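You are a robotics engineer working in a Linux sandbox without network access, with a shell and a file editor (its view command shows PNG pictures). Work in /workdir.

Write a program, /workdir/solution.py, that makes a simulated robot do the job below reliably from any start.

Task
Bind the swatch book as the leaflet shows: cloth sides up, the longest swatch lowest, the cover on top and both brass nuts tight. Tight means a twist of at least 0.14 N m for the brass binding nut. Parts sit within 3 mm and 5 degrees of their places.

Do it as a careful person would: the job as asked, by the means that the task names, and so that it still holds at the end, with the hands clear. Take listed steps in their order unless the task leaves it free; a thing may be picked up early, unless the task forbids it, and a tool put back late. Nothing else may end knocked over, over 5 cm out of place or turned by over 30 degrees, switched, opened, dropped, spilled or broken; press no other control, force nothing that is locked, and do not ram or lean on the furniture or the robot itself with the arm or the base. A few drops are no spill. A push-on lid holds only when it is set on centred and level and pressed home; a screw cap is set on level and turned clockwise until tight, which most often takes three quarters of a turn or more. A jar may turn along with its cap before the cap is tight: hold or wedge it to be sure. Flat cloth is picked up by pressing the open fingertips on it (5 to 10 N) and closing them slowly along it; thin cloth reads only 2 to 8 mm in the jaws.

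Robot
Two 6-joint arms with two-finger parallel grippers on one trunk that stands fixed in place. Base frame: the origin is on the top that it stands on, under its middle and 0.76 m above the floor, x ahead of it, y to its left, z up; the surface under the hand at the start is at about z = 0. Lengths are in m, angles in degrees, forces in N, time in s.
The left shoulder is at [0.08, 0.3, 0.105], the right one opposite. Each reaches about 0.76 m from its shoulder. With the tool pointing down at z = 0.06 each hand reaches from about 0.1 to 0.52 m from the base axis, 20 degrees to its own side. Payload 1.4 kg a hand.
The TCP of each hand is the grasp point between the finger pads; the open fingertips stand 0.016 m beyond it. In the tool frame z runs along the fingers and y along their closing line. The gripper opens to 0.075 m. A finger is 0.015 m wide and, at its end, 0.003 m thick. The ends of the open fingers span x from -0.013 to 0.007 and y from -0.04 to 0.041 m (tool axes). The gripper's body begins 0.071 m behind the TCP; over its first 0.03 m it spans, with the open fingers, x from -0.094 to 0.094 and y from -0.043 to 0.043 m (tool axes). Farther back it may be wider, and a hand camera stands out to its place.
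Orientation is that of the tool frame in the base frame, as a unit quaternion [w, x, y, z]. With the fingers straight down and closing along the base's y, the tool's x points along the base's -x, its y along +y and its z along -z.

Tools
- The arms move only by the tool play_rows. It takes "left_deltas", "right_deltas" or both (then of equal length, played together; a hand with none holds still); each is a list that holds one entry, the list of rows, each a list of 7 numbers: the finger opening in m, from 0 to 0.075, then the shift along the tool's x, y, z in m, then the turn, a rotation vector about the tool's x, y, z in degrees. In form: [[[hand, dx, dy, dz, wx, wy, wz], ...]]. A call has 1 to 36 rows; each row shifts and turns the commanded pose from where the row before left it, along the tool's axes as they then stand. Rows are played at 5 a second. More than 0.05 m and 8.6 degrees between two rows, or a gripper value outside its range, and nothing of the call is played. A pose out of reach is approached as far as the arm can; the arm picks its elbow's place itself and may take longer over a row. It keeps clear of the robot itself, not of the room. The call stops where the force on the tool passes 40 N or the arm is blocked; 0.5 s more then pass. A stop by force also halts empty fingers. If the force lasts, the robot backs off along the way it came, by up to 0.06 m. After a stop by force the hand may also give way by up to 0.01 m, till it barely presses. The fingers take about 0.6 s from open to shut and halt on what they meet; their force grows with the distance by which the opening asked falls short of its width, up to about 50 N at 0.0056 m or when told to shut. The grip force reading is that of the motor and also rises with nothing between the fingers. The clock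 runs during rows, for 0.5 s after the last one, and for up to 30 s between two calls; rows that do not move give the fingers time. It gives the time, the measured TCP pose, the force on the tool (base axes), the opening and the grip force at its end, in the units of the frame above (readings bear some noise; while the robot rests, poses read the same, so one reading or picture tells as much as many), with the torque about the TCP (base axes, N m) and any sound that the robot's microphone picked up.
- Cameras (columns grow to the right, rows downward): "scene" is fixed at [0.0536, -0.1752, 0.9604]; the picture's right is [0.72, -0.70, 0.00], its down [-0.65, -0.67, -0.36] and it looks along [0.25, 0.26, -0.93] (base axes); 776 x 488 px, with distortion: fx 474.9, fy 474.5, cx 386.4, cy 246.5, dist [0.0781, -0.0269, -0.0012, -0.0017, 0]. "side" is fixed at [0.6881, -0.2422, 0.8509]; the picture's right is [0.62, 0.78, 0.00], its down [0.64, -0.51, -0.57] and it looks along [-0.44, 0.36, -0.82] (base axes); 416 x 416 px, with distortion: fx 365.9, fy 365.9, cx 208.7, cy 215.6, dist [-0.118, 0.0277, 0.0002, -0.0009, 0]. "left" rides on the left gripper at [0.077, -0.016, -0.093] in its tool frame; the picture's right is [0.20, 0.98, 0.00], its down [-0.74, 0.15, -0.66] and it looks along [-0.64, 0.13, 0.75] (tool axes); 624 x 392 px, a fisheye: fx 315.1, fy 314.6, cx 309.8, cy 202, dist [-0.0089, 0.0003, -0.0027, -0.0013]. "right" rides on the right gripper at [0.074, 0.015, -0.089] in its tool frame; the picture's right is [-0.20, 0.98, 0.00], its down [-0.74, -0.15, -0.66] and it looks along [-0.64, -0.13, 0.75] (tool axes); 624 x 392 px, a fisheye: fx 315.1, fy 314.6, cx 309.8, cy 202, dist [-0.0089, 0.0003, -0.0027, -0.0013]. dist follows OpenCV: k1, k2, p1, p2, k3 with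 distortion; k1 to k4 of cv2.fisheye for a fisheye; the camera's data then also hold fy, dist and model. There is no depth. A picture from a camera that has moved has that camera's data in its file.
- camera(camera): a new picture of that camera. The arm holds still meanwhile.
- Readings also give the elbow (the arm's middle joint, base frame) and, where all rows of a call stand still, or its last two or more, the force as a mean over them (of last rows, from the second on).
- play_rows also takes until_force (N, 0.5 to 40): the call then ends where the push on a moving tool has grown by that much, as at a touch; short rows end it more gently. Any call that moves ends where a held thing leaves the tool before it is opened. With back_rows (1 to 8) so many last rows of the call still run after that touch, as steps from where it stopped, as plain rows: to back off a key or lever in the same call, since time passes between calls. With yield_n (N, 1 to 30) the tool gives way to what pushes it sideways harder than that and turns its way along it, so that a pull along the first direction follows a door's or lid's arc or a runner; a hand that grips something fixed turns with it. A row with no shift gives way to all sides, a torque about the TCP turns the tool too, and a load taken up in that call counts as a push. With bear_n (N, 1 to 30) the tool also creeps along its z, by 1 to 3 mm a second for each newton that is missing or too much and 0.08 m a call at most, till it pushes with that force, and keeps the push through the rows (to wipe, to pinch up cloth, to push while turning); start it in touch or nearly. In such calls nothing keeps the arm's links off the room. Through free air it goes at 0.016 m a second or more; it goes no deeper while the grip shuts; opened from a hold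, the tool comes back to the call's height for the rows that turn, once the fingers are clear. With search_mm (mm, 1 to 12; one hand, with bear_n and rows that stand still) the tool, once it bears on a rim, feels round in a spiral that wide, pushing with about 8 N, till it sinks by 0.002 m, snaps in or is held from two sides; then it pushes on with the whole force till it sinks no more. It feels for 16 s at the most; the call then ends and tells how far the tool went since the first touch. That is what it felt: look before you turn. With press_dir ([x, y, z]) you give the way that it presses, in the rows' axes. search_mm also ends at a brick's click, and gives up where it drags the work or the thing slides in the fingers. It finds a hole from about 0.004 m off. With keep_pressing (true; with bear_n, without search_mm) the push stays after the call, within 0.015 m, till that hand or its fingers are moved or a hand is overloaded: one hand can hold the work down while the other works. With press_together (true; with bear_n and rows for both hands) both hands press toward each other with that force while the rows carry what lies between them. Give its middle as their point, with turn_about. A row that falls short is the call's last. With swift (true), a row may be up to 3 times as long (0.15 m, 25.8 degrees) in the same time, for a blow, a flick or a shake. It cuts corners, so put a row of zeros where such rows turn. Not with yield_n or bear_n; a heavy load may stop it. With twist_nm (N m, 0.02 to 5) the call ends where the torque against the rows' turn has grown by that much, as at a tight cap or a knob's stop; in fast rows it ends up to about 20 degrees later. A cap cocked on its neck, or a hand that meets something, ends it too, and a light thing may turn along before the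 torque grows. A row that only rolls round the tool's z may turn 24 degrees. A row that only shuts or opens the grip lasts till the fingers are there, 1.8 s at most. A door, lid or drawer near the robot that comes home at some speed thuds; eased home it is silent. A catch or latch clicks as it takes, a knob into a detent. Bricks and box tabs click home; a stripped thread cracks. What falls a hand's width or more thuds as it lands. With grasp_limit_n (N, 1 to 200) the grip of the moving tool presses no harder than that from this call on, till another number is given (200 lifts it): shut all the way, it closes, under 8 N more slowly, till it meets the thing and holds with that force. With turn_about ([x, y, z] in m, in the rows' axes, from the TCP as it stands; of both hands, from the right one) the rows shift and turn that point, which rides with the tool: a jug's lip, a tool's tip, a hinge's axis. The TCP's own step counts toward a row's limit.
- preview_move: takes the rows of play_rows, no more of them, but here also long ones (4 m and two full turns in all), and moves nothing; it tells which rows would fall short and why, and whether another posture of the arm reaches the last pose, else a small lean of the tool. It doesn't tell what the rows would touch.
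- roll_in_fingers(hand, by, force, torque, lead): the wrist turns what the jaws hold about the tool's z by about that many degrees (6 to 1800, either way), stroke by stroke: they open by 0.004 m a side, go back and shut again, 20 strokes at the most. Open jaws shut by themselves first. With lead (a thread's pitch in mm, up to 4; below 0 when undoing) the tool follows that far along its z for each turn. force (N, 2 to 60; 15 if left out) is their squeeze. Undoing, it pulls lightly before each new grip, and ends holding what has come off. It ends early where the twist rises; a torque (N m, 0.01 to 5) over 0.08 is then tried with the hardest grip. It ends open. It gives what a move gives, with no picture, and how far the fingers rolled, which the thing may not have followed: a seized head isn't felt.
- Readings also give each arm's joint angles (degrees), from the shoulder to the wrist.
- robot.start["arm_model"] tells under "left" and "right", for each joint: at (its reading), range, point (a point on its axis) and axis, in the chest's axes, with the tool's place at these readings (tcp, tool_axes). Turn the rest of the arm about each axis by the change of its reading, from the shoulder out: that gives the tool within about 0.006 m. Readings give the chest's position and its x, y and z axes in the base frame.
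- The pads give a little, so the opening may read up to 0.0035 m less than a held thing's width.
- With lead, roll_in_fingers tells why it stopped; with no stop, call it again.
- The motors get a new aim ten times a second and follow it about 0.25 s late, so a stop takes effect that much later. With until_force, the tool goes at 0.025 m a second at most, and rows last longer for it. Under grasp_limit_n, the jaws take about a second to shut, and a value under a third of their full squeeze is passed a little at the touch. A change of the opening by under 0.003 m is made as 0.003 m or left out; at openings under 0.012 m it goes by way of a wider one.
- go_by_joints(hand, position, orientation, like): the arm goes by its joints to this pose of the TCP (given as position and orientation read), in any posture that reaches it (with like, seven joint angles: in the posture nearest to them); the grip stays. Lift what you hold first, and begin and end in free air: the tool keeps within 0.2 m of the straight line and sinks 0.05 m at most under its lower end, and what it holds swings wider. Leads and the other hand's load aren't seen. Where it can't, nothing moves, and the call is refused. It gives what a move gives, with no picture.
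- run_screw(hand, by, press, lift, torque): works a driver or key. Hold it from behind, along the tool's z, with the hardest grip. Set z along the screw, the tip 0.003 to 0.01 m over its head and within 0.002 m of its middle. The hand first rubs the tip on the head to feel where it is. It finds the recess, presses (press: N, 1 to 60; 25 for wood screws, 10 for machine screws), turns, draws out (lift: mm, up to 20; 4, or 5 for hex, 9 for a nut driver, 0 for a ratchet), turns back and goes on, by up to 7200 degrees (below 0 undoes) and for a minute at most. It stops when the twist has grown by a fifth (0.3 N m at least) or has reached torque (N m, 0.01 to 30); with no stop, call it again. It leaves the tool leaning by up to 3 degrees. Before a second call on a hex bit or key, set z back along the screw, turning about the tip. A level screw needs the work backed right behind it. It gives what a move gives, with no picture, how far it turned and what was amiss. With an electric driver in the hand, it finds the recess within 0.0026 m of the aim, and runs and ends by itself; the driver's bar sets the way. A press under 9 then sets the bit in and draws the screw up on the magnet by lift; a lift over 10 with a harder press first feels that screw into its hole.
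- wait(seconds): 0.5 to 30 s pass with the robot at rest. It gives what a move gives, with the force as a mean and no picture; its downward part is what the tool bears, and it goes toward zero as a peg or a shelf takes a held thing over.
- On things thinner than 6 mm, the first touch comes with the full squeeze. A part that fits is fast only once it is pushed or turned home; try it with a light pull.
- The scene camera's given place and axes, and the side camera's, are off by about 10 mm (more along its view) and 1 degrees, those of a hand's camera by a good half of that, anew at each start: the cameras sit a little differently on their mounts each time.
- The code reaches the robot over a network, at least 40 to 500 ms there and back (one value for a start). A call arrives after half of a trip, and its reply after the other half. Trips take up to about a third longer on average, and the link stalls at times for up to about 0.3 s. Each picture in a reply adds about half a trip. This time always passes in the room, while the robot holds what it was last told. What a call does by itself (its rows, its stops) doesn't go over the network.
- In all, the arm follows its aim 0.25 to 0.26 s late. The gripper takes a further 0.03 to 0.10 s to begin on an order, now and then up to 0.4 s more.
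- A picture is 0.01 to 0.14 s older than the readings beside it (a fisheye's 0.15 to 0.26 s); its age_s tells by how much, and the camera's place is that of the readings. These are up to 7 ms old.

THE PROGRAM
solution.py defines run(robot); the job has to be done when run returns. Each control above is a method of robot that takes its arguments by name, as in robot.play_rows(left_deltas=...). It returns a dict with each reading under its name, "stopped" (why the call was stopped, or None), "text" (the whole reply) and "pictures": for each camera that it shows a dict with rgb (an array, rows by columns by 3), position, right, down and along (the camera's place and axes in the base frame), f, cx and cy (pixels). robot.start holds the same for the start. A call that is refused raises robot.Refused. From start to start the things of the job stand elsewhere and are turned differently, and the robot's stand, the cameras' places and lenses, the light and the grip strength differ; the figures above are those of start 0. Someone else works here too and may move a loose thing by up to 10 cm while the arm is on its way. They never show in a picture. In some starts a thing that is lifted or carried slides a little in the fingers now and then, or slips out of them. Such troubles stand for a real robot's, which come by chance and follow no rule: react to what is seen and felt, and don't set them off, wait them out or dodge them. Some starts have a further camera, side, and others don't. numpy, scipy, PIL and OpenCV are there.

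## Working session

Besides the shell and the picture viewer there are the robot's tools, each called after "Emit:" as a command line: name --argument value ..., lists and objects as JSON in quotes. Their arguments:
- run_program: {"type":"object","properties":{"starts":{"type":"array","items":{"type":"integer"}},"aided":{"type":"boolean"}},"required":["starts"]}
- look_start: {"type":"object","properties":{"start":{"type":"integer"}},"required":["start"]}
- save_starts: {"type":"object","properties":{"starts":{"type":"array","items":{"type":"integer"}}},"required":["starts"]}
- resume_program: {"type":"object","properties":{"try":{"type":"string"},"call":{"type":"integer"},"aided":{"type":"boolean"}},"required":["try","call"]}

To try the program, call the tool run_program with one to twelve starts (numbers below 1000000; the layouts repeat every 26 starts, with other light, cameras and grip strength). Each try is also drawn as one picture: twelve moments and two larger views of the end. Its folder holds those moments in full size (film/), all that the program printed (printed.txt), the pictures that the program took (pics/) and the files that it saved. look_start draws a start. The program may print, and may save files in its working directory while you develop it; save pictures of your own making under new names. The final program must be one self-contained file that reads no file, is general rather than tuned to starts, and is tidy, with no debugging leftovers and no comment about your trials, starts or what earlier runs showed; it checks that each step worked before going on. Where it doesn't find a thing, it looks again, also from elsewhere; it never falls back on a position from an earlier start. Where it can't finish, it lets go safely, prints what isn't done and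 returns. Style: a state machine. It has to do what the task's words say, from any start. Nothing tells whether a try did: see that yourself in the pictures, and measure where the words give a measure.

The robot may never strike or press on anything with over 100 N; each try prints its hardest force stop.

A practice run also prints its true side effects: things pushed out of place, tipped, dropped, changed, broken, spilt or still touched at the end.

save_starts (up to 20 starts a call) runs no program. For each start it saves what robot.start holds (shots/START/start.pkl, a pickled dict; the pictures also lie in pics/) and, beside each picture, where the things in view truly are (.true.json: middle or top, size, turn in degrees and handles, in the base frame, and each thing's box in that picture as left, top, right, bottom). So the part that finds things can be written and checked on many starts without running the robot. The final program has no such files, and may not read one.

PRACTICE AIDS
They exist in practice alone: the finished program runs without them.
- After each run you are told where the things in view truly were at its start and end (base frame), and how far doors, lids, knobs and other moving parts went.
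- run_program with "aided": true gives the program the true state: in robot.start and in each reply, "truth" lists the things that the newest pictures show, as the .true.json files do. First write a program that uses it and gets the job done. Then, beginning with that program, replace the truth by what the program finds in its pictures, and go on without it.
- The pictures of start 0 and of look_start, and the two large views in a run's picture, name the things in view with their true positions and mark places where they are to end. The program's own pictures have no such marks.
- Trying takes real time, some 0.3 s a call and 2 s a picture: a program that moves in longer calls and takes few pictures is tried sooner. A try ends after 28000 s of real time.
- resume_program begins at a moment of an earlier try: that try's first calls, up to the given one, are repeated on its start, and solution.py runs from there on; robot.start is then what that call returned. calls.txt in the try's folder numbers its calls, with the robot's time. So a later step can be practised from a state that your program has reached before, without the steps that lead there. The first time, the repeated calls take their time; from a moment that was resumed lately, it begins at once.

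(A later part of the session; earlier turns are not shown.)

```bash
cd /workdir && cat build.sh && wc -l src/*.py && cat src/a_head.py src/b_picture.py
```

```text
#!/bin/bash
cd /workdir; cat src/*.py > dev/lib.py; cat dev/lib.py "$@" > solution.py; python3 -m py_compile solution.py && wc -l solution.py
  227 src/a_head.py
  150 src/b_picture.py
  160 src/c_find.py
  341 src/d_arm.py
  148 src/e_parts.py
  612 src/f_binder.py
 1638 total
"""Bind the canvas swatch book: swatches, longest first, then the cover and the two nuts."""
from dataclasses import dataclass, replace
from functools import partial
from itertools import chain, product
from operator import itemgetter

import cv2
import numpy as np
from scipy.spatial.transform import Rotation

MM = 0.001
DEG = np.pi / 180


# --------------------------------------------------------------------------------------------
# Poses are 4 x 4 matrices. A twist is a rotation vector followed by a shift.
# --------------------------------------------------------------------------------------------

def pose(axes=None, origin=(0, 0, 0)):
    result = np.eye(4)
    if axes is not None:
        result[:3, :3] = axes
    result[:3, 3] = origin
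    return result


def twist(vector):
    return pose(cv2.Rodrigues(np.array(vector[:3], float))[0], vector[3:])


def untwist(frame):
    return np.r_[Rotation.from_matrix(frame[:3, :3]).as_rotvec(), frame[:3, 3]]


def shift(x=0.0, y=0.0, z=0.0):
    return pose(None, (x, y, z))


def turn(x=0.0, y=0.0, z=0.0):
    return twist((x, y, z, 0, 0, 0))


def inverse(frame):
    return pose(frame[:3, :3].T, -frame[:3, :3].T @ frame[:3, 3])


def carry(frame, points):
    return np.asarray(points, float) @ frame[:3, :3].T + frame[:3, 3]


def flat(x, y, z, yaw):
    return shift(x, y, z) @ turn(z=yaw)


def yaw_of(frame):
    return np.arctan2(frame[1, 0], frame[0, 0])


def tilt_of(frame):
    return np.arccos(np.clip(frame[2, 2], -1, 1))


def levelled(frame, z):
    return flat(frame[0, 3], frame[1, 3], z, yaw_of(frame))


def apart(one, other):
    return np.linalg.norm((one - other)[:2, 3])


def angle_between(one, other):
    return np.arccos(np.clip((np.sum(one[:3, :3] * other[:3, :3]) - 1) / 2, -1, 1))


def unit(vector):
    return vector / np.linalg.norm(vector)


def wrapped(angle):
    return (angle + np.pi) % (2 * np.pi) - np.pi


def adjoint(frame):
    """The matrix that takes a twist from the frame's own axes to its parent's."""
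    axes, origin = frame[:3, :3], frame[:3, 3]
    return np.block([[axes, np.zeros((3, 3))], [np.cross(origin, axes.T).T, axes]])


def spread(tilt, yaw, across, height):
    """The covariance of a twist with these standard deviations."""
    return np.diag(np.square([tilt, tilt, yaw, across, across, height]))


def blend(start, end, share):
    step = untwist(inverse(start) @ end)
    return start @ twist(step * share)


# --------------------------------------------------------------------------------------------
# The kit. A plate's frame lies in its top face, midway between its holes, with x to its free
# end. The jig's frame lies on the table, midway between its posts, with x along the book.
# --------------------------------------------------------------------------------------------

LENGTHS = [length * MM for length in (175, 164, 153, 142, 131, 120, 109, 98, 87)]
WIDTH, THICKNESS, LABEL = 55 * MM, 4 * MM, 9.5 * MM
HOLES, HOLE_RADIUS, SPINE = (-24 * MM, 24 * MM), 3.5 * MM, -37 * MM
EDGES = "near", "far", "spine", "end"
POST_TOP, POST_RADIUS, BACK_TOP, REST_TOP = 57 * MM, 2.8 * MM, 11 * MM, 13 * MM
NUT_RADIUS, NUT_HEIGHT, NUT_HEAD, NUT_BORE = 10.4 * MM, 14 * MM, 9 * MM, 2.9 * MM
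THREAD_PITCH, THREAD_TURNS = 1 * MM, 5.6
JIG_MIDDLE = 53.25 * MM
BENCH = (0.0, 0.62), (-0.38, 0.64)
LEAFLET_FOOT, LEAFLET_LEAN, LEAFLET_END = 0.53, 0.5, (0.235, 0.27)

FINGER_EDGES = np.array([[4.23, 0.25, 17.18], [-7.57, -0.34, 14.56], [-55.45, 2.44, -39.83],
                         [5.78, 2.55, 16.25], [5.87, 7.42, -11.16], [6.0, 21.48, -45.13]]) * MM
FINGERTIP, WIDE_OPEN, TRAVEL = 16 * MM, 75 * MM, 100 * MM
HAND = np.array(list(product((-0.094, 0.094), (-0.043, 0.043), (-0.071, -0.12))))
WRIST, WRIST_BULGE = np.array([(0, 0, -0.165), (0, 0, -0.24)]), np.array([[0.125], [0.09]])
DOWNWARD, PADS = pose(np.diag([-1.0, 1.0, -1.0])), shift(z=10 * MM)
ROUGHLY = spread(3 * DEG, 3 * DEG, 0.02, 0.015)


# --------------------------------------------------------------------------------------------
# Outlines: what a camera at `eye` sees of a thing, as named runs of points with tangents.
# --------------------------------------------------------------------------------------------

def stack_top(layers):
    return BACK_TOP + layers * THICKNESS


def line(start, end, count, margin=2 * MM):
    start, end = np.array(start, float), np.array(end, float)
    length = np.linalg.norm(end - start)
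    along = (end - start) / length
    steps = np.linspace(margin, length - margin, count)[:, None]
    return np.hstack([start + steps * along, np.tile(along, (count, 1))])


def arc(centre, radius, count, middle=0.0, span=2 * np.pi):
    angle = middle + ((np.arange(count) + 0.5) / count - 0.5) * span
    cos, sin, zero = np.cos(angle), np.sin(angle), np.zeros(count)
    return np.c_[np.array(centre) + radius * np.c_[cos, sin, zero], -sin, cos, zero]


def cylinder_sides(x, radius, low, high, eye, count):
    away = np.arctan2(-eye[1], x - eye[0])
    touch = np.pi / 2 + np.arcsin(min(1.0, radius / max(np.hypot(eye[1], x - eye[0]), MM)))
    feet = [(x + radius * np.cos(angle), radius * np.sin(angle)) for angle in (away - touch, away + touch)]
    return np.vstack([line((*foot, low), (*foot, high), count, MM) for foot in feet]), away


def plate_outline(length, eye, with_end=True):
    end, half = SPINE + length, WIDTH / 2
    count = round(length / (3.5 * MM))
    runs = {"spine": line((SPINE, half, 0), (SPINE, -half, 0), 18),
            "near": line((SPINE, -half, 0), (end, -half, 0), count),
            "far": line((end, half, 0), (SPINE, half, 0), count),
            "hole 0": arc((HOLES[0], 0, 0), HOLE_RADIUS, 20),
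            "hole 1": arc((HOLES[1], 0, 0), HOLE_RADIUS, 20)}
    if with_end:
        runs["end"] = line((end, -half, 0), (end, half, 0), 14)
    return runs


def cover_outline(eye):
    """The cover's sides are as dark as its top, so of those that face the eye the lower edge shows."""
    runs = plate_outline(LENGTHS[-1], eye)
    for run in (runs[name] for name in EDGES):
        run[:, 2] -= THICKNESS * (np.cross(eye - run[0, :3], run[0, 3:])[2] > 0)
    return runs


def jig_outline(eye):
    inner, rails, board = np.array([[91.15, 29.6, 10.1], [103.2, 39.95, 10.1], [104.9, 43.0, 5.5]]) * MM
    middle = np.array([JIG_MIDDLE, 0, 0])
    runs = {"inner": [], "outer": []}
    for axis, count in ((0, 16), (1, 40)):
        for sign in (1, -1):
            out = sign * (eye - middle)[axis]
            outermost = max((rails, board, board * (1, 1, 0)),
                            key=lambda edge: (edge[axis] - out) / (eye[2] - edge[2]))
            for name, edge in (("inner", inner), ("outer", outermost)):
                ends = np.tile(edge, (2, 1))
                ends[:, axis] *= sign
                ends[0, 1 - axis] *= -1
                runs[name].append(line(*(ends + middle), count, 4 * MM))
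    return {name: np.vstack(parts) for name, parts in runs.items()}


def posts_outline(layers, indices, eye):
    """Against the dark cover the bright posts look thicker."""
    runs, glare = {}, 0.3 * MM * (layers == len(LENGTHS))
    for index in indices:
        sides, away = cylinder_sides(HOLES[index], POST_RADIUS + glare, stack_top(layers), POST_TOP - 3 * MM, eye, 12)
        tip = arc((HOLES[index], 0, POST_TOP), 2.05 * MM + glare, 8, away, 2.4)
        runs[f"post {index}"] = np.vstack([sides, tip])
    return runs


def nut_outline(eye):
    """The nut's frame lies in its top face."""
    sides, away = cylinder_sides(0, NUT_RADIUS, -NUT_HEAD, 0, eye, 4)
    return {"rim": arc((0, 0, 0), NUT_RADIUS, 48), "bore": arc((0, 0, 0), NUT_BORE, 20),
            "wall": np.vstack([sides, arc((0, 0, -NUT_HEAD), NUT_RADIUS, 14, away + np.pi, 110 * DEG)])}


def finger_outline(opening, eye):
    corner = FINGER_EDGES + (0, opening / 2, 0)
    run = np.vstack([line(corner[0], corner[1], 6, 1.5 * MM), line(corner[1], corner[2], 20, 3 * MM),
                     line(corner[3], corner[4], 12, 1.5 * MM), line(corner[4], corner[5], 20, 3 * MM),
                     line(corner[0], corner[3], 2, 0.5 * MM)])
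    return {"one": run, "other": run * (1, -1, 1, 1, -1, 1)}


def box_edges(x_range, y_range, z_range):
    """Points along the top and bottom rims of a box."""
    corners = [(x_range[0], y_range[0]), (x_range[1], y_range[0]), (x_range[1], y_range[1]), (x_range[0], y_range[1])]
    return np.vstack([line((*corners[i - 1], z), (*corners[i], z), 12, 0)[:, :3] for i in range(4) for z in z_range])


def patch(x_range, half_width):
    """Points that cover a level rectangle."""
    xs, ys = (np.linspace(low, high, int((high - low) / (8 * MM)) + 2) for low, high in (x_range, (-half_width, half_width)))
    return np.array([(x, y, 0) for x in xs for y in ys])


# --------------------------------------------------------------------------------------------
# Pictures, and fitting outlines to their edges
# --------------------------------------------------------------------------------------------

def camera_pose(data):
    axes = np.array([data["right"], data["down"], data["along"]]).T
    return pose(Rotation.from_matrix(axes).as_matrix(), data["position"])


@dataclass
class Fit:
    """An outline laid on a picture."""
    in_camera: np.ndarray
    information: np.ndarray
    matched: dict
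    visible: dict
    score: float

    def share(self, *names):
        names = names or self.matched
        return sum(self.matched[name] for name in names) / max(1, sum(self.visible[name] for name in names))

    def count(self, *names):
        return sum(self.matched[name] for name in names or self.matched)

    def drawn_to(self, expected, doubt, size_doubt):
        """The pose, moved along the line of sight toward an expected one: size tells distance only roughly."""
        sight = np.r_[0, 0, 0, self.in_camera[:3, 3] @ self.in_camera[:3, :3]]
        pull = np.linalg.solve(doubt, sight)
        share = pull @ untwist(inverse(expected) @ self.in_camera) / (pull @ sight + size_doubt ** -2)
        return self.in_camera @ twist(-share * sight)


class Picture:
    def __init__(self, data, eye=None):
        self.data = data
        self.eye = camera_pose(data) if eye is None else eye
        colour = cv2.cvtColor(data["rgb"].astype(np.float32) / 255, cv2.COLOR_RGB2Lab)
        self.lab = cv2.GaussianBlur(colour, (0, 0), 0.6)
        self.lens = np.zeros(colour.shape[:2], np.uint8)
        self.lens[2:-2, 2:-2] = 1
        if data.get("model") == "fisheye":
            rows, columns = np.indices(self.lens.shape)
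            self.lens[np.hypot(columns - data["cx"], rows - data["cy"]) > 0.98 * data["f"]] = 0
        self.clear = self.lens.copy()

    def project(self, points):
        """Pixels of points that are given in the camera's frame."""
        x, y, z = np.moveaxis(points, -1, 0)
        k = np.r_[self.data.get("dist", ()), np.zeros(5)]
        if self.data.get("model") == "fisheye":
            radius = np.hypot(x, y) + 1e-12
            angle = np.minimum(np.arctan2(radius, z), 1.5)
            scale = angle * np.polyval([k[3], k[2], k[1], k[0], 1], angle ** 2) / radius
            u, v = x * scale, y * scale
        else:
            x, y = (np.clip(value / np.maximum(z, 1e-6), -1.2, 1.2) for value in (x, y))
            square = x * x + y * y
            scale = np.polyval([k[4], k[1], k[0], 1], square)
            u = x * scale + 2 * k[2] * x * y + k[3] * (square + 2 * x * x)
            v = y * scale + k[2] * (square + 2 * y * y) + 2 * k[3] * x * y
        return np.stack([self.data["f"] * u + self.data["cx"],
                         self.data.get("fy", self.data["f"]) * v + self.data["cy"]], -1)

    def reach(self, in_camera, length):
        """How many pixels this length spans at a thing's place."""
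        return max(3.0, self.data["f"] * length / np.linalg.norm(in_camera[:3, 3]))

    @staticmethod
    def sample(image, pixels, method=cv2.INTER_LINEAR):
        grid = np.asarray(pixels, np.float32)
        values = cv2.remap(image, grid.reshape(len(grid), -1, 2), None, method)
        return values.reshape(grid.shape[:-1] + image.shape[2:])

    def without(self, *bodies, mask=None):
        """The mask of usable pixels, less these convex bodies (points in the camera's frame)."""
        mask = (self.clear if mask is None else mask).copy()
        for body in bodies:
            hull = cv2.convexHull(self.project(body).round().astype(np.int32))
            cv2.fillConvexPoly(mask, hull, 0)
            cv2.polylines(mask, [hull], True, 0, 5)
        return mask

    def directions(self, points, tangents):
        pixels = self.project(points)
        along = self.project(points + 1e-4 * tangents) - pixels
        along /= np.linalg.norm(along, axis=-1, keepdims=True) + 1e-12
        return pixels, along, np.stack([-along[..., 1], along[..., 0]], -1)

    def nearest_edges(self, points, tangents, reach, mask):
        """For each outline point, the best colour edge within `reach` pixels across the outline."""
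        pixels, along, across = self.directions(points, tangents)
        steps = np.arange(-reach - 1, reach + 1.01, 0.5)
        grid = pixels[:, None] + steps[None, :, None] * across[:, None]
        profile = sum(self.sample(self.lab, grid + side * along[:, None], cv2.INTER_CUBIC) for side in (-1, 0, 1)) / 3
        slope = np.linalg.norm(profile[:, 2:] - profile[:, :-2], axis=2)
        steps, before, here, after = steps[2:-2], slope[:, :-2], slope[:, 1:-1], slope[:, 2:]
        usable = self.sample(mask, grid[:, 2:-2], cv2.INTER_NEAREST) > 0
        peaks = usable & (here >= before) & (here >= after) & (here > 1.5)
        score = peaks * np.sqrt(here) * np.exp(-0.5 * (steps / (0.8 * reach)) ** 2)
        best = (np.arange(len(points)), score.argmax(1))
        bend = before[best] - 2 * here[best] + after[best] - 1e-6
        offset = steps[best[1]] + 0.25 * (before[best] - after[best]) / bend
        visible = usable[:, len(steps) // 2]
        return pixels + offset[:, None] * across, across, visible & (score[best] > 0), visible, here[best]

    def fit(self, outline, guess, doubt, reach=6, mask=None, start=None):
        """Refine a thing's pose in the camera's frame; `doubt` is the guess's covariance."""
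        mask = self.clear if mask is None else mask
        prior = np.linalg.inv(doubt)
        found = guess if start is None else start
        for width in [wide for wide in (14, 10, 8, 6, 5, 4, 3, 3) if wide <= reach] + [2, 2, 2]:
            runs = outline(inverse(found)[:3, 3])
            points, tangents = np.hsplit(np.vstack(list(runs.values())), 2)
            edges, across, met, visible, strength = self.nearest_edges(
                carry(found, points), tangents @ found[:3, :3].T, width, mask)
            trust = met * strength ** 2 / (strength ** 2 + 9) / (0.5 * width) ** 2
            for _ in range(3):
                seen = carry(found, points)
                pixels = self.project(seen)
                error = np.sum((pixels - edges) * across, 1)
                pull = np.stack([np.sum((self.project(seen + 1e-6 * axis) - pixels) * across, 1) / 1e-6
                                 for axis in found[:3, :3].T], 1)
                jacobian = np.hstack([np.cross(points, pull), pull])
                weight = trust / (1 + (error / (0.25 * width)) ** 2)
                information = jacobian.T @ (jacobian * weight[:, None])
                gradient = jacobian.T @ (weight * error) + prior @ untwist(inverse(guess) @ found)
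                found = found @ twist(-np.linalg.solve(information + prior, gradient))
        names = np.repeat(list(runs), [len(run) for run in runs.values()])
        close = met & (np.abs(error) < 0.8)
        return Fit(found, information, {name: int(close[names == name].sum()) for name in runs},
                   {name: int(visible[names == name].sum()) for name in runs},
                   np.sum(close * strength / (strength + 8)))

    def best_fit(self, outline, guess, doubt, reach, starts, mask=None):
        return max((self.fit(outline, guess, doubt, reach, mask, start) for start in starts), key=lambda fit: fit.score)

    def best_shift(self, outline, guess, axes, extent, step, mask=None):
        """The guess, moved over a grid along two of its axes to where edges support it best."""
        mask = self.clear if mask is None else mask
        points, tangents = np.hsplit(np.vstack(list(outline(inverse(guess)[:3, 3]).values())), 2)
        steps = np.arange(-extent, extent + step / 2, step)
        offsets = np.stack(np.meshgrid(steps, steps), -1).reshape(-1, 2) @ np.asarray(axes)
        pixels, _, across = self.directions(carry(guess, points + offsets[:, None]), tangents @ guess[:3, :3].T)
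        soft = cv2.GaussianBlur(self.lab, (0, 0), 1.0)
        contrast = np.linalg.norm(self.sample(soft, pixels + 1.5 * across) - self.sample(soft, pixels - 1.5 * across), axis=2)
        support = np.where(self.sample(mask, pixels, cv2.INTER_NEAREST) > 0, contrast / (contrast + 8), 0.2)
        return guess @ shift(*offsets[support.sum(1).argmax()])
```

```bash
cd /workdir && cat src/c_find.py src/d_arm.py
```

```text
# --------------------------------------------------------------------------------------------
# Finding things anywhere on the bench
# --------------------------------------------------------------------------------------------

class LevelView:
    """A picture spread out on a level plane, as maps of edge strength for twelve directions."""
    CELL, DIRECTIONS, MARGIN, UNSEEN = 2 * MM, 12, 90, 0.15

    def __init__(self, picture, height):
        self.height = height
        xs, ys = (np.arange(low, high, self.CELL / 2) for low, high in BENCH)
        grid = np.stack(np.broadcast_arrays(xs[:, None], ys[None, :], height), -1)
        pixels = picture.project(carry(inverse(picture.eye), grid))
        lab = cv2.pyrDown(picture.sample(picture.lab, pixels))
        clear = picture.sample(picture.clear, pixels, cv2.INTER_NEAREST)[::2, ::2]
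        clear = cv2.erode(np.ascontiguousarray(clear), np.ones((5, 5), np.uint8))
        left, top, self.columns, self.rows = cv2.boundingRect(clear)
        self.corner = np.array([xs[2 * top], ys[2 * left]])
        window = np.s_[top:top + self.rows, left:left + self.columns]
        by_x, by_y = (slope[window] for slope in np.gradient(lab, axis=(0, 1)))
        angles = np.arange(self.DIRECTIONS) * np.pi / self.DIRECTIONS
        slopes = [np.linalg.norm(by_y * np.cos(angle) - by_x * np.sin(angle), axis=2) for angle in angles]
        self.maps = []
        for index, across in enumerate(slopes):
            edge = np.maximum(across - slopes[index - self.DIRECTIONS // 2], 0)
            edge = np.where(clear[window] > 0, edge / (edge + 2.5), self.UNSEEN)
            self.maps.append(np.pad(edge.astype(np.float32), self.MARGIN, constant_values=self.UNSEEN))

    def support(self, run, yaw):
        """For each cell, the mean edge strength along a run that is laid there with this yaw."""
        axes = turn(z=yaw)[:2, :2].T
        cells = (run[:, :2] @ axes / self.CELL).round().astype(int) + self.MARGIN
        directions = ((np.arctan2(run[:, 4], run[:, 3]) + yaw) * self.DIRECTIONS / np.pi).round().astype(int)
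        total = np.zeros((self.rows, self.columns), np.float32)
        for (row, column), direction in zip(cells, directions % self.DIRECTIONS):
            total += self.maps[direction][row:row + self.rows, column:column + self.columns]
        return total / len(run)

    def search(self, runs, yaws, count):
        """The poses at which all runs of an outline are best supported, the best first."""
        if not self.rows:
            return []
        best, best_yaw = np.zeros((2, self.rows, self.columns), np.float32)
        for yaw in yaws:
            score = np.prod([self.support(run, yaw) for run in runs], axis=0)
            best_yaw[score > best] = yaw
            best = np.maximum(best, score)
        best **= 1 / len(runs)
        peaks = np.argwhere((best >= cv2.dilate(best, np.ones((9, 9), np.uint8))) & (best > 1.8 * self.UNSEEN))
        peaks = sorted(map(tuple, peaks), key=lambda peak: -best[peak])[:count]
        return [flat(*(self.corner + self.CELL * np.array(peak)), self.height, float(best_yaw[peak])) for peak in peaks]


class Face:
    """The top face of a thing, straightened out of a picture. Its coordinates are millimetres."""

    def __init__(self, picture, in_camera, x_range, y_range):
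        self.x, self.y = np.meshgrid(np.arange(*x_range), np.arange(*y_range))
        pixels = picture.project(carry(in_camera, np.stack([self.x, self.y, 0 * self.x], -1) * MM))
        self.lab = cv2.GaussianBlur(picture.sample(picture.lab, pixels), (0, 0), 0.8)
        self.usable = picture.sample(picture.clear, pixels, cv2.INTER_NEAREST) > 0

    def difference(self, region):
        """How far each sample's colour is from the colour of this region."""
        return np.linalg.norm(self.lab - np.median(self.lab[region], axis=0), axis=2)

    def unevenness(self, region):
        """How far this region's colours stray from one colour, or else from a smooth shading."""
        x, y, colours = self.x[region], self.y[region], self.lab[region]
        terms = np.c_[np.ones(len(x)), x, y, x * x, x * y, y * y]
        shading = terms @ np.linalg.lstsq(terms, colours, rcond=None)[0]
        return min(np.percentile(np.linalg.norm(colours - smooth, axis=1), 80) for smooth in (np.median(colours, axis=0), shading))

    def has_hole(self, x):
        distance = np.hypot(self.x - x / MM, self.y) * MM
        ring = (distance > HOLE_RADIUS + 2.5 * MM) & (distance < HOLE_RADIUS + 5.5 * MM)
        difference = self.difference(ring)
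        return difference[distance < 0.7 * HOLE_RADIUS].max() > 1.75 * np.percentile(difference[ring], 75) + 1

    def cloth_end(self, low, high):
        """Where the cloth's colour stops in two lanes beside the middle line; NaN if that is hidden."""
        lanes = (np.abs(self.y[:, 0]) >= low) & (np.abs(self.y[:, 0]) < high)
        usable = self.usable[lanes]
        colours = (self.lab[lanes] * usable[..., None]).sum(0) / (usable.sum(0)[:, None] + 1e-6)
        for index in np.flatnonzero(self.x[0, 4:-9] > 40):
            if usable[:, index + 8].mean() < 0.3:
                break
            change = colours[index + 8] - colours[index]
            shading = colours[index] - colours[index - 8]
            if min(np.linalg.norm(change), np.linalg.norm(change - shading)) > 9:
                steps = np.linalg.norm(np.diff(colours[index + 3:index + 13], axis=0), axis=1)
                return (self.x[0, index + 3 + steps.argmax()] + 0.5) * MM
        return np.nan


@dataclass(eq=False)
class Spot:
    """A sight of a loose part. A nut's length is 0, that of a plate with a hidden end NaN."""
    length: float
    frame: np.ndarray
    distance: float

    def mismatch(self, part):
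        if np.isnan(self.length):
            return 10 * MM if part.length else np.inf
        error = abs(self.length - part.length)
        return error if error < (5.5 * MM if self.distance < 0.28 else 14 * MM) else np.inf

    def footprint(self):
        if self.length == 0:
            return carry(self.frame, Nut.footprint)
        return carry(self.frame, patch((SPINE, SPINE + np.fmin(self.length, LENGTHS[0])), WIDTH / 2))


def find_jig(picture):
    """The best fit of the jig, with the book's back in it, or None."""
    from_above = jig_outline(np.array([JIG_MIDDLE, 0, 1]))
    runs = [run[::2] for name in ("inner", "outer") for run in np.split(from_above[name], (32, 72))]
    fits = []
    for height in (-0.012, 0.009, 0.03):
        for frame in LevelView(picture, height).search(runs, np.arange(0, 180, 3) * DEG, 2):
            for yaw in (0, np.pi):
                guess = inverse(picture.eye) @ frame @ flat(JIG_MIDDLE, 0, -BACK_TOP, yaw) @ shift(-JIG_MIDDLE)
                fits.append(picture.fit(lambda eye: jig_outline(eye) | posts_outline(0, (0, 1), eye),
                                        guess, ROUGHLY, picture.reach(guess, 3 * MM)))
    fits = [fit for fit in fits if min(fit.share("inner"), fit.share("outer")) > 0.65 and fit.count() > 150
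            and max(fit.count("post 0"), fit.count("post 1")) > 24]
    return max(fits, key=Fit.count, default=None)


def find_plates(picture, height):
    hole_end = partial(plate_outline, LENGTHS[-1], with_end=False)
    runs = [run[::2] for run in hole_end(None).values()]
    for frame in LevelView(picture, height).search(runs, np.arange(0, 360, 3) * DEG, 14):
        guess = inverse(picture.eye) @ frame
        fit = picture.fit(hole_end, guess, ROUGHLY, picture.reach(guess, 3 * MM))
        face = Face(picture, fit.in_camera, (-45, 165), (-26, 27))
        cloth = (np.abs(face.x) < 33) & (face.y > -12) & (face.y < 23)
        shares = fit.share("near"), fit.share("far"), fit.share("spine")
        if (min(shares) > 0.3 and np.mean(shares) > 0.62 and face.unevenness(cloth) < 14
                and all(face.has_hole(x) for x in HOLES)):
            end = np.fmin(face.cloth_end(19, 24), face.cloth_end(0, 13) + LABEL)
            yield Spot(end - SPINE, picture.eye @ fit.in_camera, np.linalg.norm(fit.in_camera[:3, 3]))


def find_nuts(picture, height):
    rim, bore = arc((0, 0, 0), NUT_RADIUS, 24), arc((0, 0, 0), NUT_BORE, 8)
    for frame in LevelView(picture, height).search([*np.split(rim, 3), bore], [0], 8):
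        guess = inverse(picture.eye) @ frame
        fit = picture.fit(nut_outline, guess, ROUGHLY, picture.reach(guess, 2 * MM))
        face = Face(picture, fit.in_camera, (-17, 18), (-17, 18))
        radius = np.hypot(face.x, face.y)
        top, around = (radius > 4.5) & (radius < 9), (radius > 13) & (radius < 16)
        lightness = face.lab[..., 0]
        if (fit.share("rim") > 0.84 and fit.share("bore") > 0.45
                and lightness[radius < 2].min() < np.percentile(lightness[top], 25) - 4
                and np.percentile(face.difference(top)[around], 30) > 22):
            yield Spot(0.0, picture.eye @ fit.in_camera, np.linalg.norm(fit.in_camera[:3, 3]))


# --------------------------------------------------------------------------------------------
# An arm: kinematics, calibration from what its camera sees, and motion
# --------------------------------------------------------------------------------------------

class Setback(Exception):
    """A step did not work as meant."""


def lifted(tool):
    """The pose at travelling height, or above."""
    return shift(z=max(0.0, TRAVEL - tool[2, 3])) @ tool


class Arm:
    JOINTS = [0, 1, 3, 4, 5, 6]
    # Calibration: joint offsets, joint sag per lever, camera mount, the jig's x, y and yaw.
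    PRIOR = np.r_[np.zeros(6), 0, -0.03, -0.02, -0.15, -0.25, 0, np.zeros(9)]
    PRIOR_SPREAD = np.r_[0.009, 0.015, 0.015, 0.04, 0.04, 0.04, 1e-6, 0.04, 0.04, 0.1, 0.15, 1e-6,
                         [0.008] * 3, [0.006] * 3, 0.02, 0.02, 0.03]
    FRICTION = 0.2 * DEG
    AHEAD, FOLDED = np.radians((0, 25, 75, 80, 90, 0)), np.radians((0, -20, 95, 85, 90, 0))
    PLAY = spread(0.12 * DEG, 0.12 * DEG, 0.6 * MM, 0.4 * MM)

    def __init__(self, robot, side):
        self.robot, self.side = robot, side
        start = robot.start
        model = start["arm_model"][side]
        chest = pose(np.array(start["chest axes"]).T, start["chest position"])
        self.home = np.radians(model["at"])[self.JOINTS]
        self.limits = np.radians(model["range"])[self.JOINTS]
        self.points = carry(chest, np.array(model["point"])[self.JOINTS])
        axes = np.array(model["axis"])[self.JOINTS] @ chest[:3, :3].T
        self.axes = axes / np.linalg.norm(axes, axis=1, keepdims=True)
        self.home_tool = chest @ pose(Rotation.from_matrix(np.array(model["tool_axes"]).T).as_matrix(), model["tcp"])
        self.parked = self.FOLDED + (60 * DEG * np.sign(self.points[0, 1] * self.axes[0, 2]), 0, 0, 0, 0, 0)
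        self.take(start)
        self.command = self.read_tool
        self.trim = np.zeros(6)
        self.jaws = self.sent_jaws = WIDE_OPEN
        self.stopped, self.caution = False, 0.0
        self.nominal_mount = inverse(self.read_tool) @ camera_pose(start["pictures"][side])
        self.sightings, self.mount_fits, self.first_jig = [], [], None
        self.adopt(self.PRIOR)

    # Kinematics

    def chain(self, joints):
        """The tool's pose, and each joint's twist in the base frame."""
        frame, twists = np.eye(4), np.empty((6, 6))
        for index, (point, axis, angle) in enumerate(zip(self.points, self.axes, joints - self.home)):
            (x, y, z), (a, b, c) = frame[:3, :3] @ point + frame[:3, 3], frame[:3, :3] @ axis
            twists[:, index] = a, b, c, y * c - z * b, z * a - x * c, x * b - y * a
            rotation = cv2.Rodrigues(axis * angle)[0]
            frame = frame @ pose(rotation, point - rotation @ point)
        return frame @ self.home_tool, twists

    def levers(self, joints):
        tool, twists = self.chain(joints)
        x, y, _ = carry(tool, (-0.04, 0, -0.12))
        return twists[5] + twists[0] * y - twists[1] * x

    def true_chain(self, joints, levers=None):
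        levers = self.levers(joints) if levers is None else levers
        tool, twists = self.chain(joints + self.calibration[:6] + self.calibration[6:12] * levers)
        twists[3:] += self.datum_lever @ twists[:3]
        return self.datum @ tool, twists

    def solve(self, goal, joints, chain=None):
        """Joints near the given ones that put the tool at the goal, and how far they miss it."""
        joints, scale = joints.copy(), np.repeat([0.2, 1.0], 3)
        for _ in range(25):
            tool, twists = (chain or self.true_chain)(joints)
            error = untwist(inverse(tool) @ goal) * scale
            if np.linalg.norm(error) < 2e-5:
                break
            jacobian = (adjoint(inverse(tool)) @ twists) * scale[:, None]
            step = np.linalg.solve(jacobian.T @ jacobian + 2e-5 * np.eye(6), jacobian.T @ error)
            joints += step * min(1.0, 0.4 / (np.abs(step).max() + 1e-9))
        return joints, np.linalg.norm(error)

    def outward(self, frame):
        """The level way from the arm's base to a frame."""
        return (frame[:3, 3] - self.points[0]) * (1, 1, 0)

    def overreach(self, tool):
        """How far hand and wrist stand out past the leaflet, which leans back, or what stands upright to its right."""
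        x, y, z = np.vstack([carry(tool, HAND), carry(tool, WRIST) + WRIST_BULGE * unit(self.outward(tool))]).T
        lean = 0 if self.first_jig is None else np.interp(self.jig[1, 3] - y, LEAFLET_END, (LEAFLET_LEAN, 0))
        return max(0.0, *(x + self.caution - LEAFLET_FOOT - lean * z))

    def rough_posture(self, goal):
        bearing = np.arctan2(*self.outward(goal @ shift(-0.044, 0, -0.185))[1::-1])
        roll = wrapped(yaw_of(goal) - bearing - np.pi)
        return np.r_[bearing * np.sign(self.axes[0, 2]), np.radians([25, 80, 70, 90]), roll * np.sign(self.axes[5, 2])]

    def posture(self, goal):
        """The elbow-up joints for a tool pose, and the angle by which they keep off their limits."""
        joints, miss = self.solve(goal, self.rough_posture(goal))
        room = np.minimum(joints - self.limits[:, 0], self.limits[:, 1] - joints) - (0, 0, 12 * DEG, 0, 0, 0)
        return joints, room.min() if miss < 0.5 * MM else -np.inf

    def reaches(self, *goals, margin=2 * DEG):
        return (all(abs(self.rough_posture(goal)[5]) < self.limits[5, 1] + 15 * DEG for goal in goals)
                and all(self.posture(goal)[1] > margin for goal in goals))

    # Calibration

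    @property
    def mount(self):
        return self.nominal_mount @ twist(self.calibration[12:18])

    @property
    def jig(self):
        x, y, yaw = self.calibration[18:]
        return self.first_jig @ flat(x, y, 0, yaw)

    @property
    def jig_sights(self):
        return sum(sighting[-1] is None for sighting in self.sightings)

    @property
    def tool(self):
        return self.true_chain(self.joints)[0]

    def learn_mount(self, picture):
        """Find the camera's place on the hand from the fingers in its picture."""
        outline, guess = partial(finger_outline, self.opening), inverse(self.nominal_mount)
        lever = adjoint(self.nominal_mount)
        doubt = lever @ np.diag(self.PRIOR_SPREAD[12:18] ** 2) @ lever.T
        starts = [picture.best_shift(outline, shift(z=depth) @ guess, guess[:2, :3], 11 * MM, MM, picture.lens)
                  for depth in np.arange(-15, 16, 6) * MM]
        fit = max((picture.fit(outline, guess, doubt, 6, picture.lens, start) for start in starts), key=Fit.count)
        if min(fit.share("one"), fit.share("other")) < 0.6:
            return False
        self.mount_fits.append((untwist(guess @ inverse(fit.in_camera)), lever.T @ fit.information @ lever))
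        self.calibrate()
        return True

    def learn(self, picture, fit, height=None):
        """Calibrate with a sight of the jig, or of a thing that lies level at a known height."""
        noise = np.linalg.inv(fit.information + np.linalg.inv(spread(0.5, 0.5, 0.1, 0.1))) + self.PLAY
        if height is not None:
            noise += spread(0.15 * DEG, 1.0, 1.0, 0.3 * MM)
        self.sightings.append((picture.joints, self.levers(picture.joints), fit.in_camera, np.linalg.inv(noise), height))
        self.calibrate()
        picture.eye = self.true_chain(picture.joints)[0] @ self.mount

    def adopt(self, calibration):
        """Take on a calibration. Its datum: with the arm straight ahead, the TCP is where it is read."""
        self.calibration, levers = calibration, self.levers(self.AHEAD)
        tool, twists = self.chain(self.AHEAD + calibration[:6] + calibration[6:12] * levers)
        self.datum = shift(*(self.chain(self.AHEAD)[0] - tool)[:3, 3])
        self.datum_lever = adjoint(self.datum)[3:, :3]
        moves = -(adjoint(shift(*-tool[:3, 3])) @ twists)[3:]
        self.datum_moves = np.hstack([moves, moves * levers])

    def calibrate(self):
        for _ in range(3):
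            normal = np.diag(self.PRIOR_SPREAD ** -2)
            gradient = normal @ (self.calibration - self.PRIOR)
            for value, information in self.mount_fits:
                normal[12:18, 12:18] += information
                gradient[12:18] += information @ (self.calibration[12:18] - value)
            for joints, levers, in_camera, information, height in self.sightings:
                tool, twists = self.true_chain(joints, levers)
                seen = tool @ self.mount @ in_camera
                error = untwist(inverse(self.jig if height is None else levelled(seen, height)) @ seen)
                moves = np.hstack([twists, twists * levers])
                moves[3:] += self.datum_moves
                jig_moves = -np.eye(6)[:, [3, 4, 2]] * (height is None)
                jacobian = np.hstack([adjoint(inverse(seen)) @ moves, adjoint(inverse(in_camera)), jig_moves])
                weight = information / max(1.0, np.sqrt(error @ information @ error / 12))
                normal += jacobian.T @ weight @ jacobian
                gradient += jacobian.T @ weight @ error
            self.adopt(self.calibration - np.linalg.solve(normal, gradient))

    # Readings

    def take(self, reply):
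        side = self.side
        w, x, y, z = reply[f"{side}_orientation"]
        self.read_tool = pose(Rotation.from_quat([x, y, z, w]).as_matrix(), reply[f"{side}_position"])
        rough = np.radians(reply[f"{side}_joint angles"])[self.JOINTS]
        self.joints = self.solve(self.read_tool, rough, self.chain)[0]
        self.opening = reply[f"{side}_opening"]
        self.force = np.array(reply.get(f"{side}_mean force", reply[f"{side}_wrist_force"]))
        self.reply = reply

    def picture_from(self, data):
        picture = Picture(data, self.tool @ self.mount)
        picture.joints = self.joints
        camera = inverse(self.mount)
        bodies = [box_edges((-0.09, 0.012), (-0.07, 0.07), (-0.1, -0.066))]
        corner = FINGER_EDGES + (0, self.opening / 2, 0)
        base = np.array([[6 * MM, self.opening / 2, -0.056], corner[5] + (0, 2 * MM, -9 * MM), corner[5] + (-0.05, 0, -0.02)])
        for part in (corner[[0, 1, 2, 3, 4]], np.vstack([corner[[1, 2, 4, 5]], base])):
            bodies += [part, part * (1, -1, 1)]
        picture.clear = picture.without(*(carry(camera, body) for body in bodies))
        return picture

    def look(self):
        return self.picture_from(self.robot.camera(camera=self.side)["pictures"][self.side])

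    # Motion

    def row(self, start, end):
        step = untwist(inverse(start) @ end)
        return [float(value) for value in (self.jaws, *step[3:], *np.degrees(step[:3]))]

    def play(self, poses, hold, **options):
        """Set the jaws, then lead the command through these poses (as read); tell whether it got to the last."""
        frames = [self.command] * (1 if self.jaws == self.sent_jaws else 2)
        most = 20 * DEG if options.get("swift") else 8.4 * DEG
        for goal in poses:
            last, step = frames[-1], untwist(inverse(frames[-1]) @ goal)
            count = max(1, int(np.ceil(max(np.linalg.norm(step[:3]) / most, np.linalg.norm(step[3:]) / 0.045))))
            frames += [blend(last, goal, (index + 1) / count) for index in range(count)]
        frames += frames[-1:] * hold
        return all(self.play_rows(frames[first:first + 37], **options) for first in range(0, len(frames) - 1, 36))

    def play_rows(self, frames, **options):
        rows = [self.row(start, end) for start, end in zip(frames, frames[1:])]
        self.take(self.robot.play_rows(**{f"{self.side}_deltas": [rows]}, **options))
        lag = untwist(inverse(frames[-1]) @ self.read_tool)
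        self.stopped = bool(self.reply["stopped"] or "out of reach" in self.reply["text"]
                            or np.linalg.norm(lag[3:]) > 0.025 or np.linalg.norm(lag[:3]) > 6 * DEG)
        self.command, self.sent_jaws = frames[-1], self.jaws
        self.caution += 8 * MM * ("leant on" in self.reply["text"])
        if self.stopped:
            self.resync()
        return not self.stopped

    def resync(self):
        """Infer the command from where the arm rests."""
        self.command = self.chain(self.joints + self.trim)[0]

    def follow(self, path, hold=1, **options):
        """Move along a path of joints, leading each by what its friction would make it trail."""
        poses = []
        for last, joints in zip([self.joints] + path, path):
            lead = self.trim + self.FRICTION * np.clip((joints - last) / (0.1 * DEG), -1, 1)
            poses.append(self.chain(np.clip(joints + lead, *(self.limits + (DEG, -DEG)).T))[0])
        return self.play(poses, hold, **options)

    def retrim(self, joints):
        self.trim = np.clip(self.trim + 0.4 * (joints - self.joints), -1.5 * DEG, 1.5 * DEG)

    def straight(self, *goals, step=0.02, angle=8.01 * DEG):
        """The path of joints for straight lines through true tool poses."""
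        path, last = [self.joints], self.tool
        for goal in goals:
            way = untwist(inverse(last) @ goal)
            count = max(1, int(np.ceil(max(np.linalg.norm(way[:3]) / angle, np.linalg.norm(way[3:]) / step))))
            for index in range(count):
                path.append(self.solve(blend(last, goal, (index + 1) / count), path[-1])[0])
            last = goal
        return path[1:]

    def curve(self, first, final):
        """The path of joints round the arm's base, with the tool's height changing evenly, clear of the leaflet."""
        start, goal = self.true_chain(first)[0], self.true_chain(final)[0]
        steps = max(np.abs(final - first).max() / (6.5 * DEG), np.linalg.norm((goal - start)[:3, 3]) / 0.028) + 1
        path, allowed = [], (self.overreach(start), self.overreach(goal))
        for share in np.linspace(0, 1, int(steps) + 2)[1:]:
            share -= 0.3 * np.sin(2 * np.pi * share) / (2 * np.pi)
            joints = first + share * (final - first)
            frame = self.true_chain(joints)[0]
            frame[2, 3] = max(frame[2, 3], start[2, 3] + share * (goal[2, 3] - start[2, 3]))
            frame[0, 3] = min(frame[0, 3], max(start[0, 3], goal[0, 3], LEAFLET_FOOT - 0.08))
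            frame[0, 3] -= max(0.0, self.overreach(frame) - np.interp(share, (0, 1), allowed))
            path.append(self.solve(frame, joints)[0])
        return path

    def route(self, *postures):
        """The path of joints through free air to these postures; a low hand rises first, a parked one turns in."""
        path = [self.joints]
        if self.tool[2, 3] < TRAVEL - 0.015:
            path += self.straight(lifted(self.tool))
        for posture in (self.FOLDED,) * self.is_parked + postures:
            path += self.curve(path[-1], posture)
        return path[1:]

    def sketch(self, *postures, short_rows=0):
        """The route to these postures as rows for a preview: up to nine long ones, then the short last ones."""
        path = self.route(*postures)
        split = max(0, len(path) - short_rows)
        path = path[:split][::-(split // 9 + 1)][::-1] + path[split:]
        poses = [self.chain(joints + self.trim)[0] for joints in path]
        return [self.row(start, end) for start, end in zip([self.command] + poses, poses)]

    def travel(self, path, hold):
        if not self.follow(path, hold):
            raise Setback(f"the {self.side} arm was stopped: {self.reply['stopped'] or 'it fell short'}")

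    def glide(self, *goals, step=0.02, hold=1):
        self.travel(self.straight(*goals, step=step), hold)

    def swing(self, *postures):
        self.travel(self.route(*postures), 2)
        self.retrim(postures[-1])

    def swing_to(self, goal):
        self.swing(self.posture(goal)[0])

    def rise(self, step=8 * MM):
        """Lift the hand to its travelling height; aslant, toward open ground, if the robot itself is in the way."""
        try:
            self.glide(lifted(self.tool), step=step)
        except Setback:
            if "would meet" not in self.reply["text"]:
                raise
            self.glide(shift(*0.03 * unit((0.25, 0, 0) - self.outward(self.tool))) @ lifted(self.tool), step=step)

    @property
    def is_parked(self):
        return bool(np.abs(self.joints - self.parked).max() < 5 * DEG)

    def park(self):
        if not self.is_parked:
            self.swing(self.FOLDED, self.parked)

    def miss(self, goal):
        return np.linalg.norm(untwist(inverse(self.tool) @ goal) * (0.03, 0.03, 0.03, 1, 1, 0.5))

    def settle(self, goal, tolerance=0.6 * MM, tries=4):
        """Nudge the tool, in free air, until it rests on the goal."""
        for _ in range(tries):
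            if self.miss(goal) < tolerance:
                break
            self.glide(goal)
            self.retrim(self.solve(goal, self.joints)[0])

    def set_jaws(self, opening, **options):
        self.jaws, self.sent_jaws = opening, None
        self.play([], 0, **options)

    def let_go(self, opening):
        strained = self.stopped
        self.set_jaws(opening)
        if strained:
            self.resync()
```

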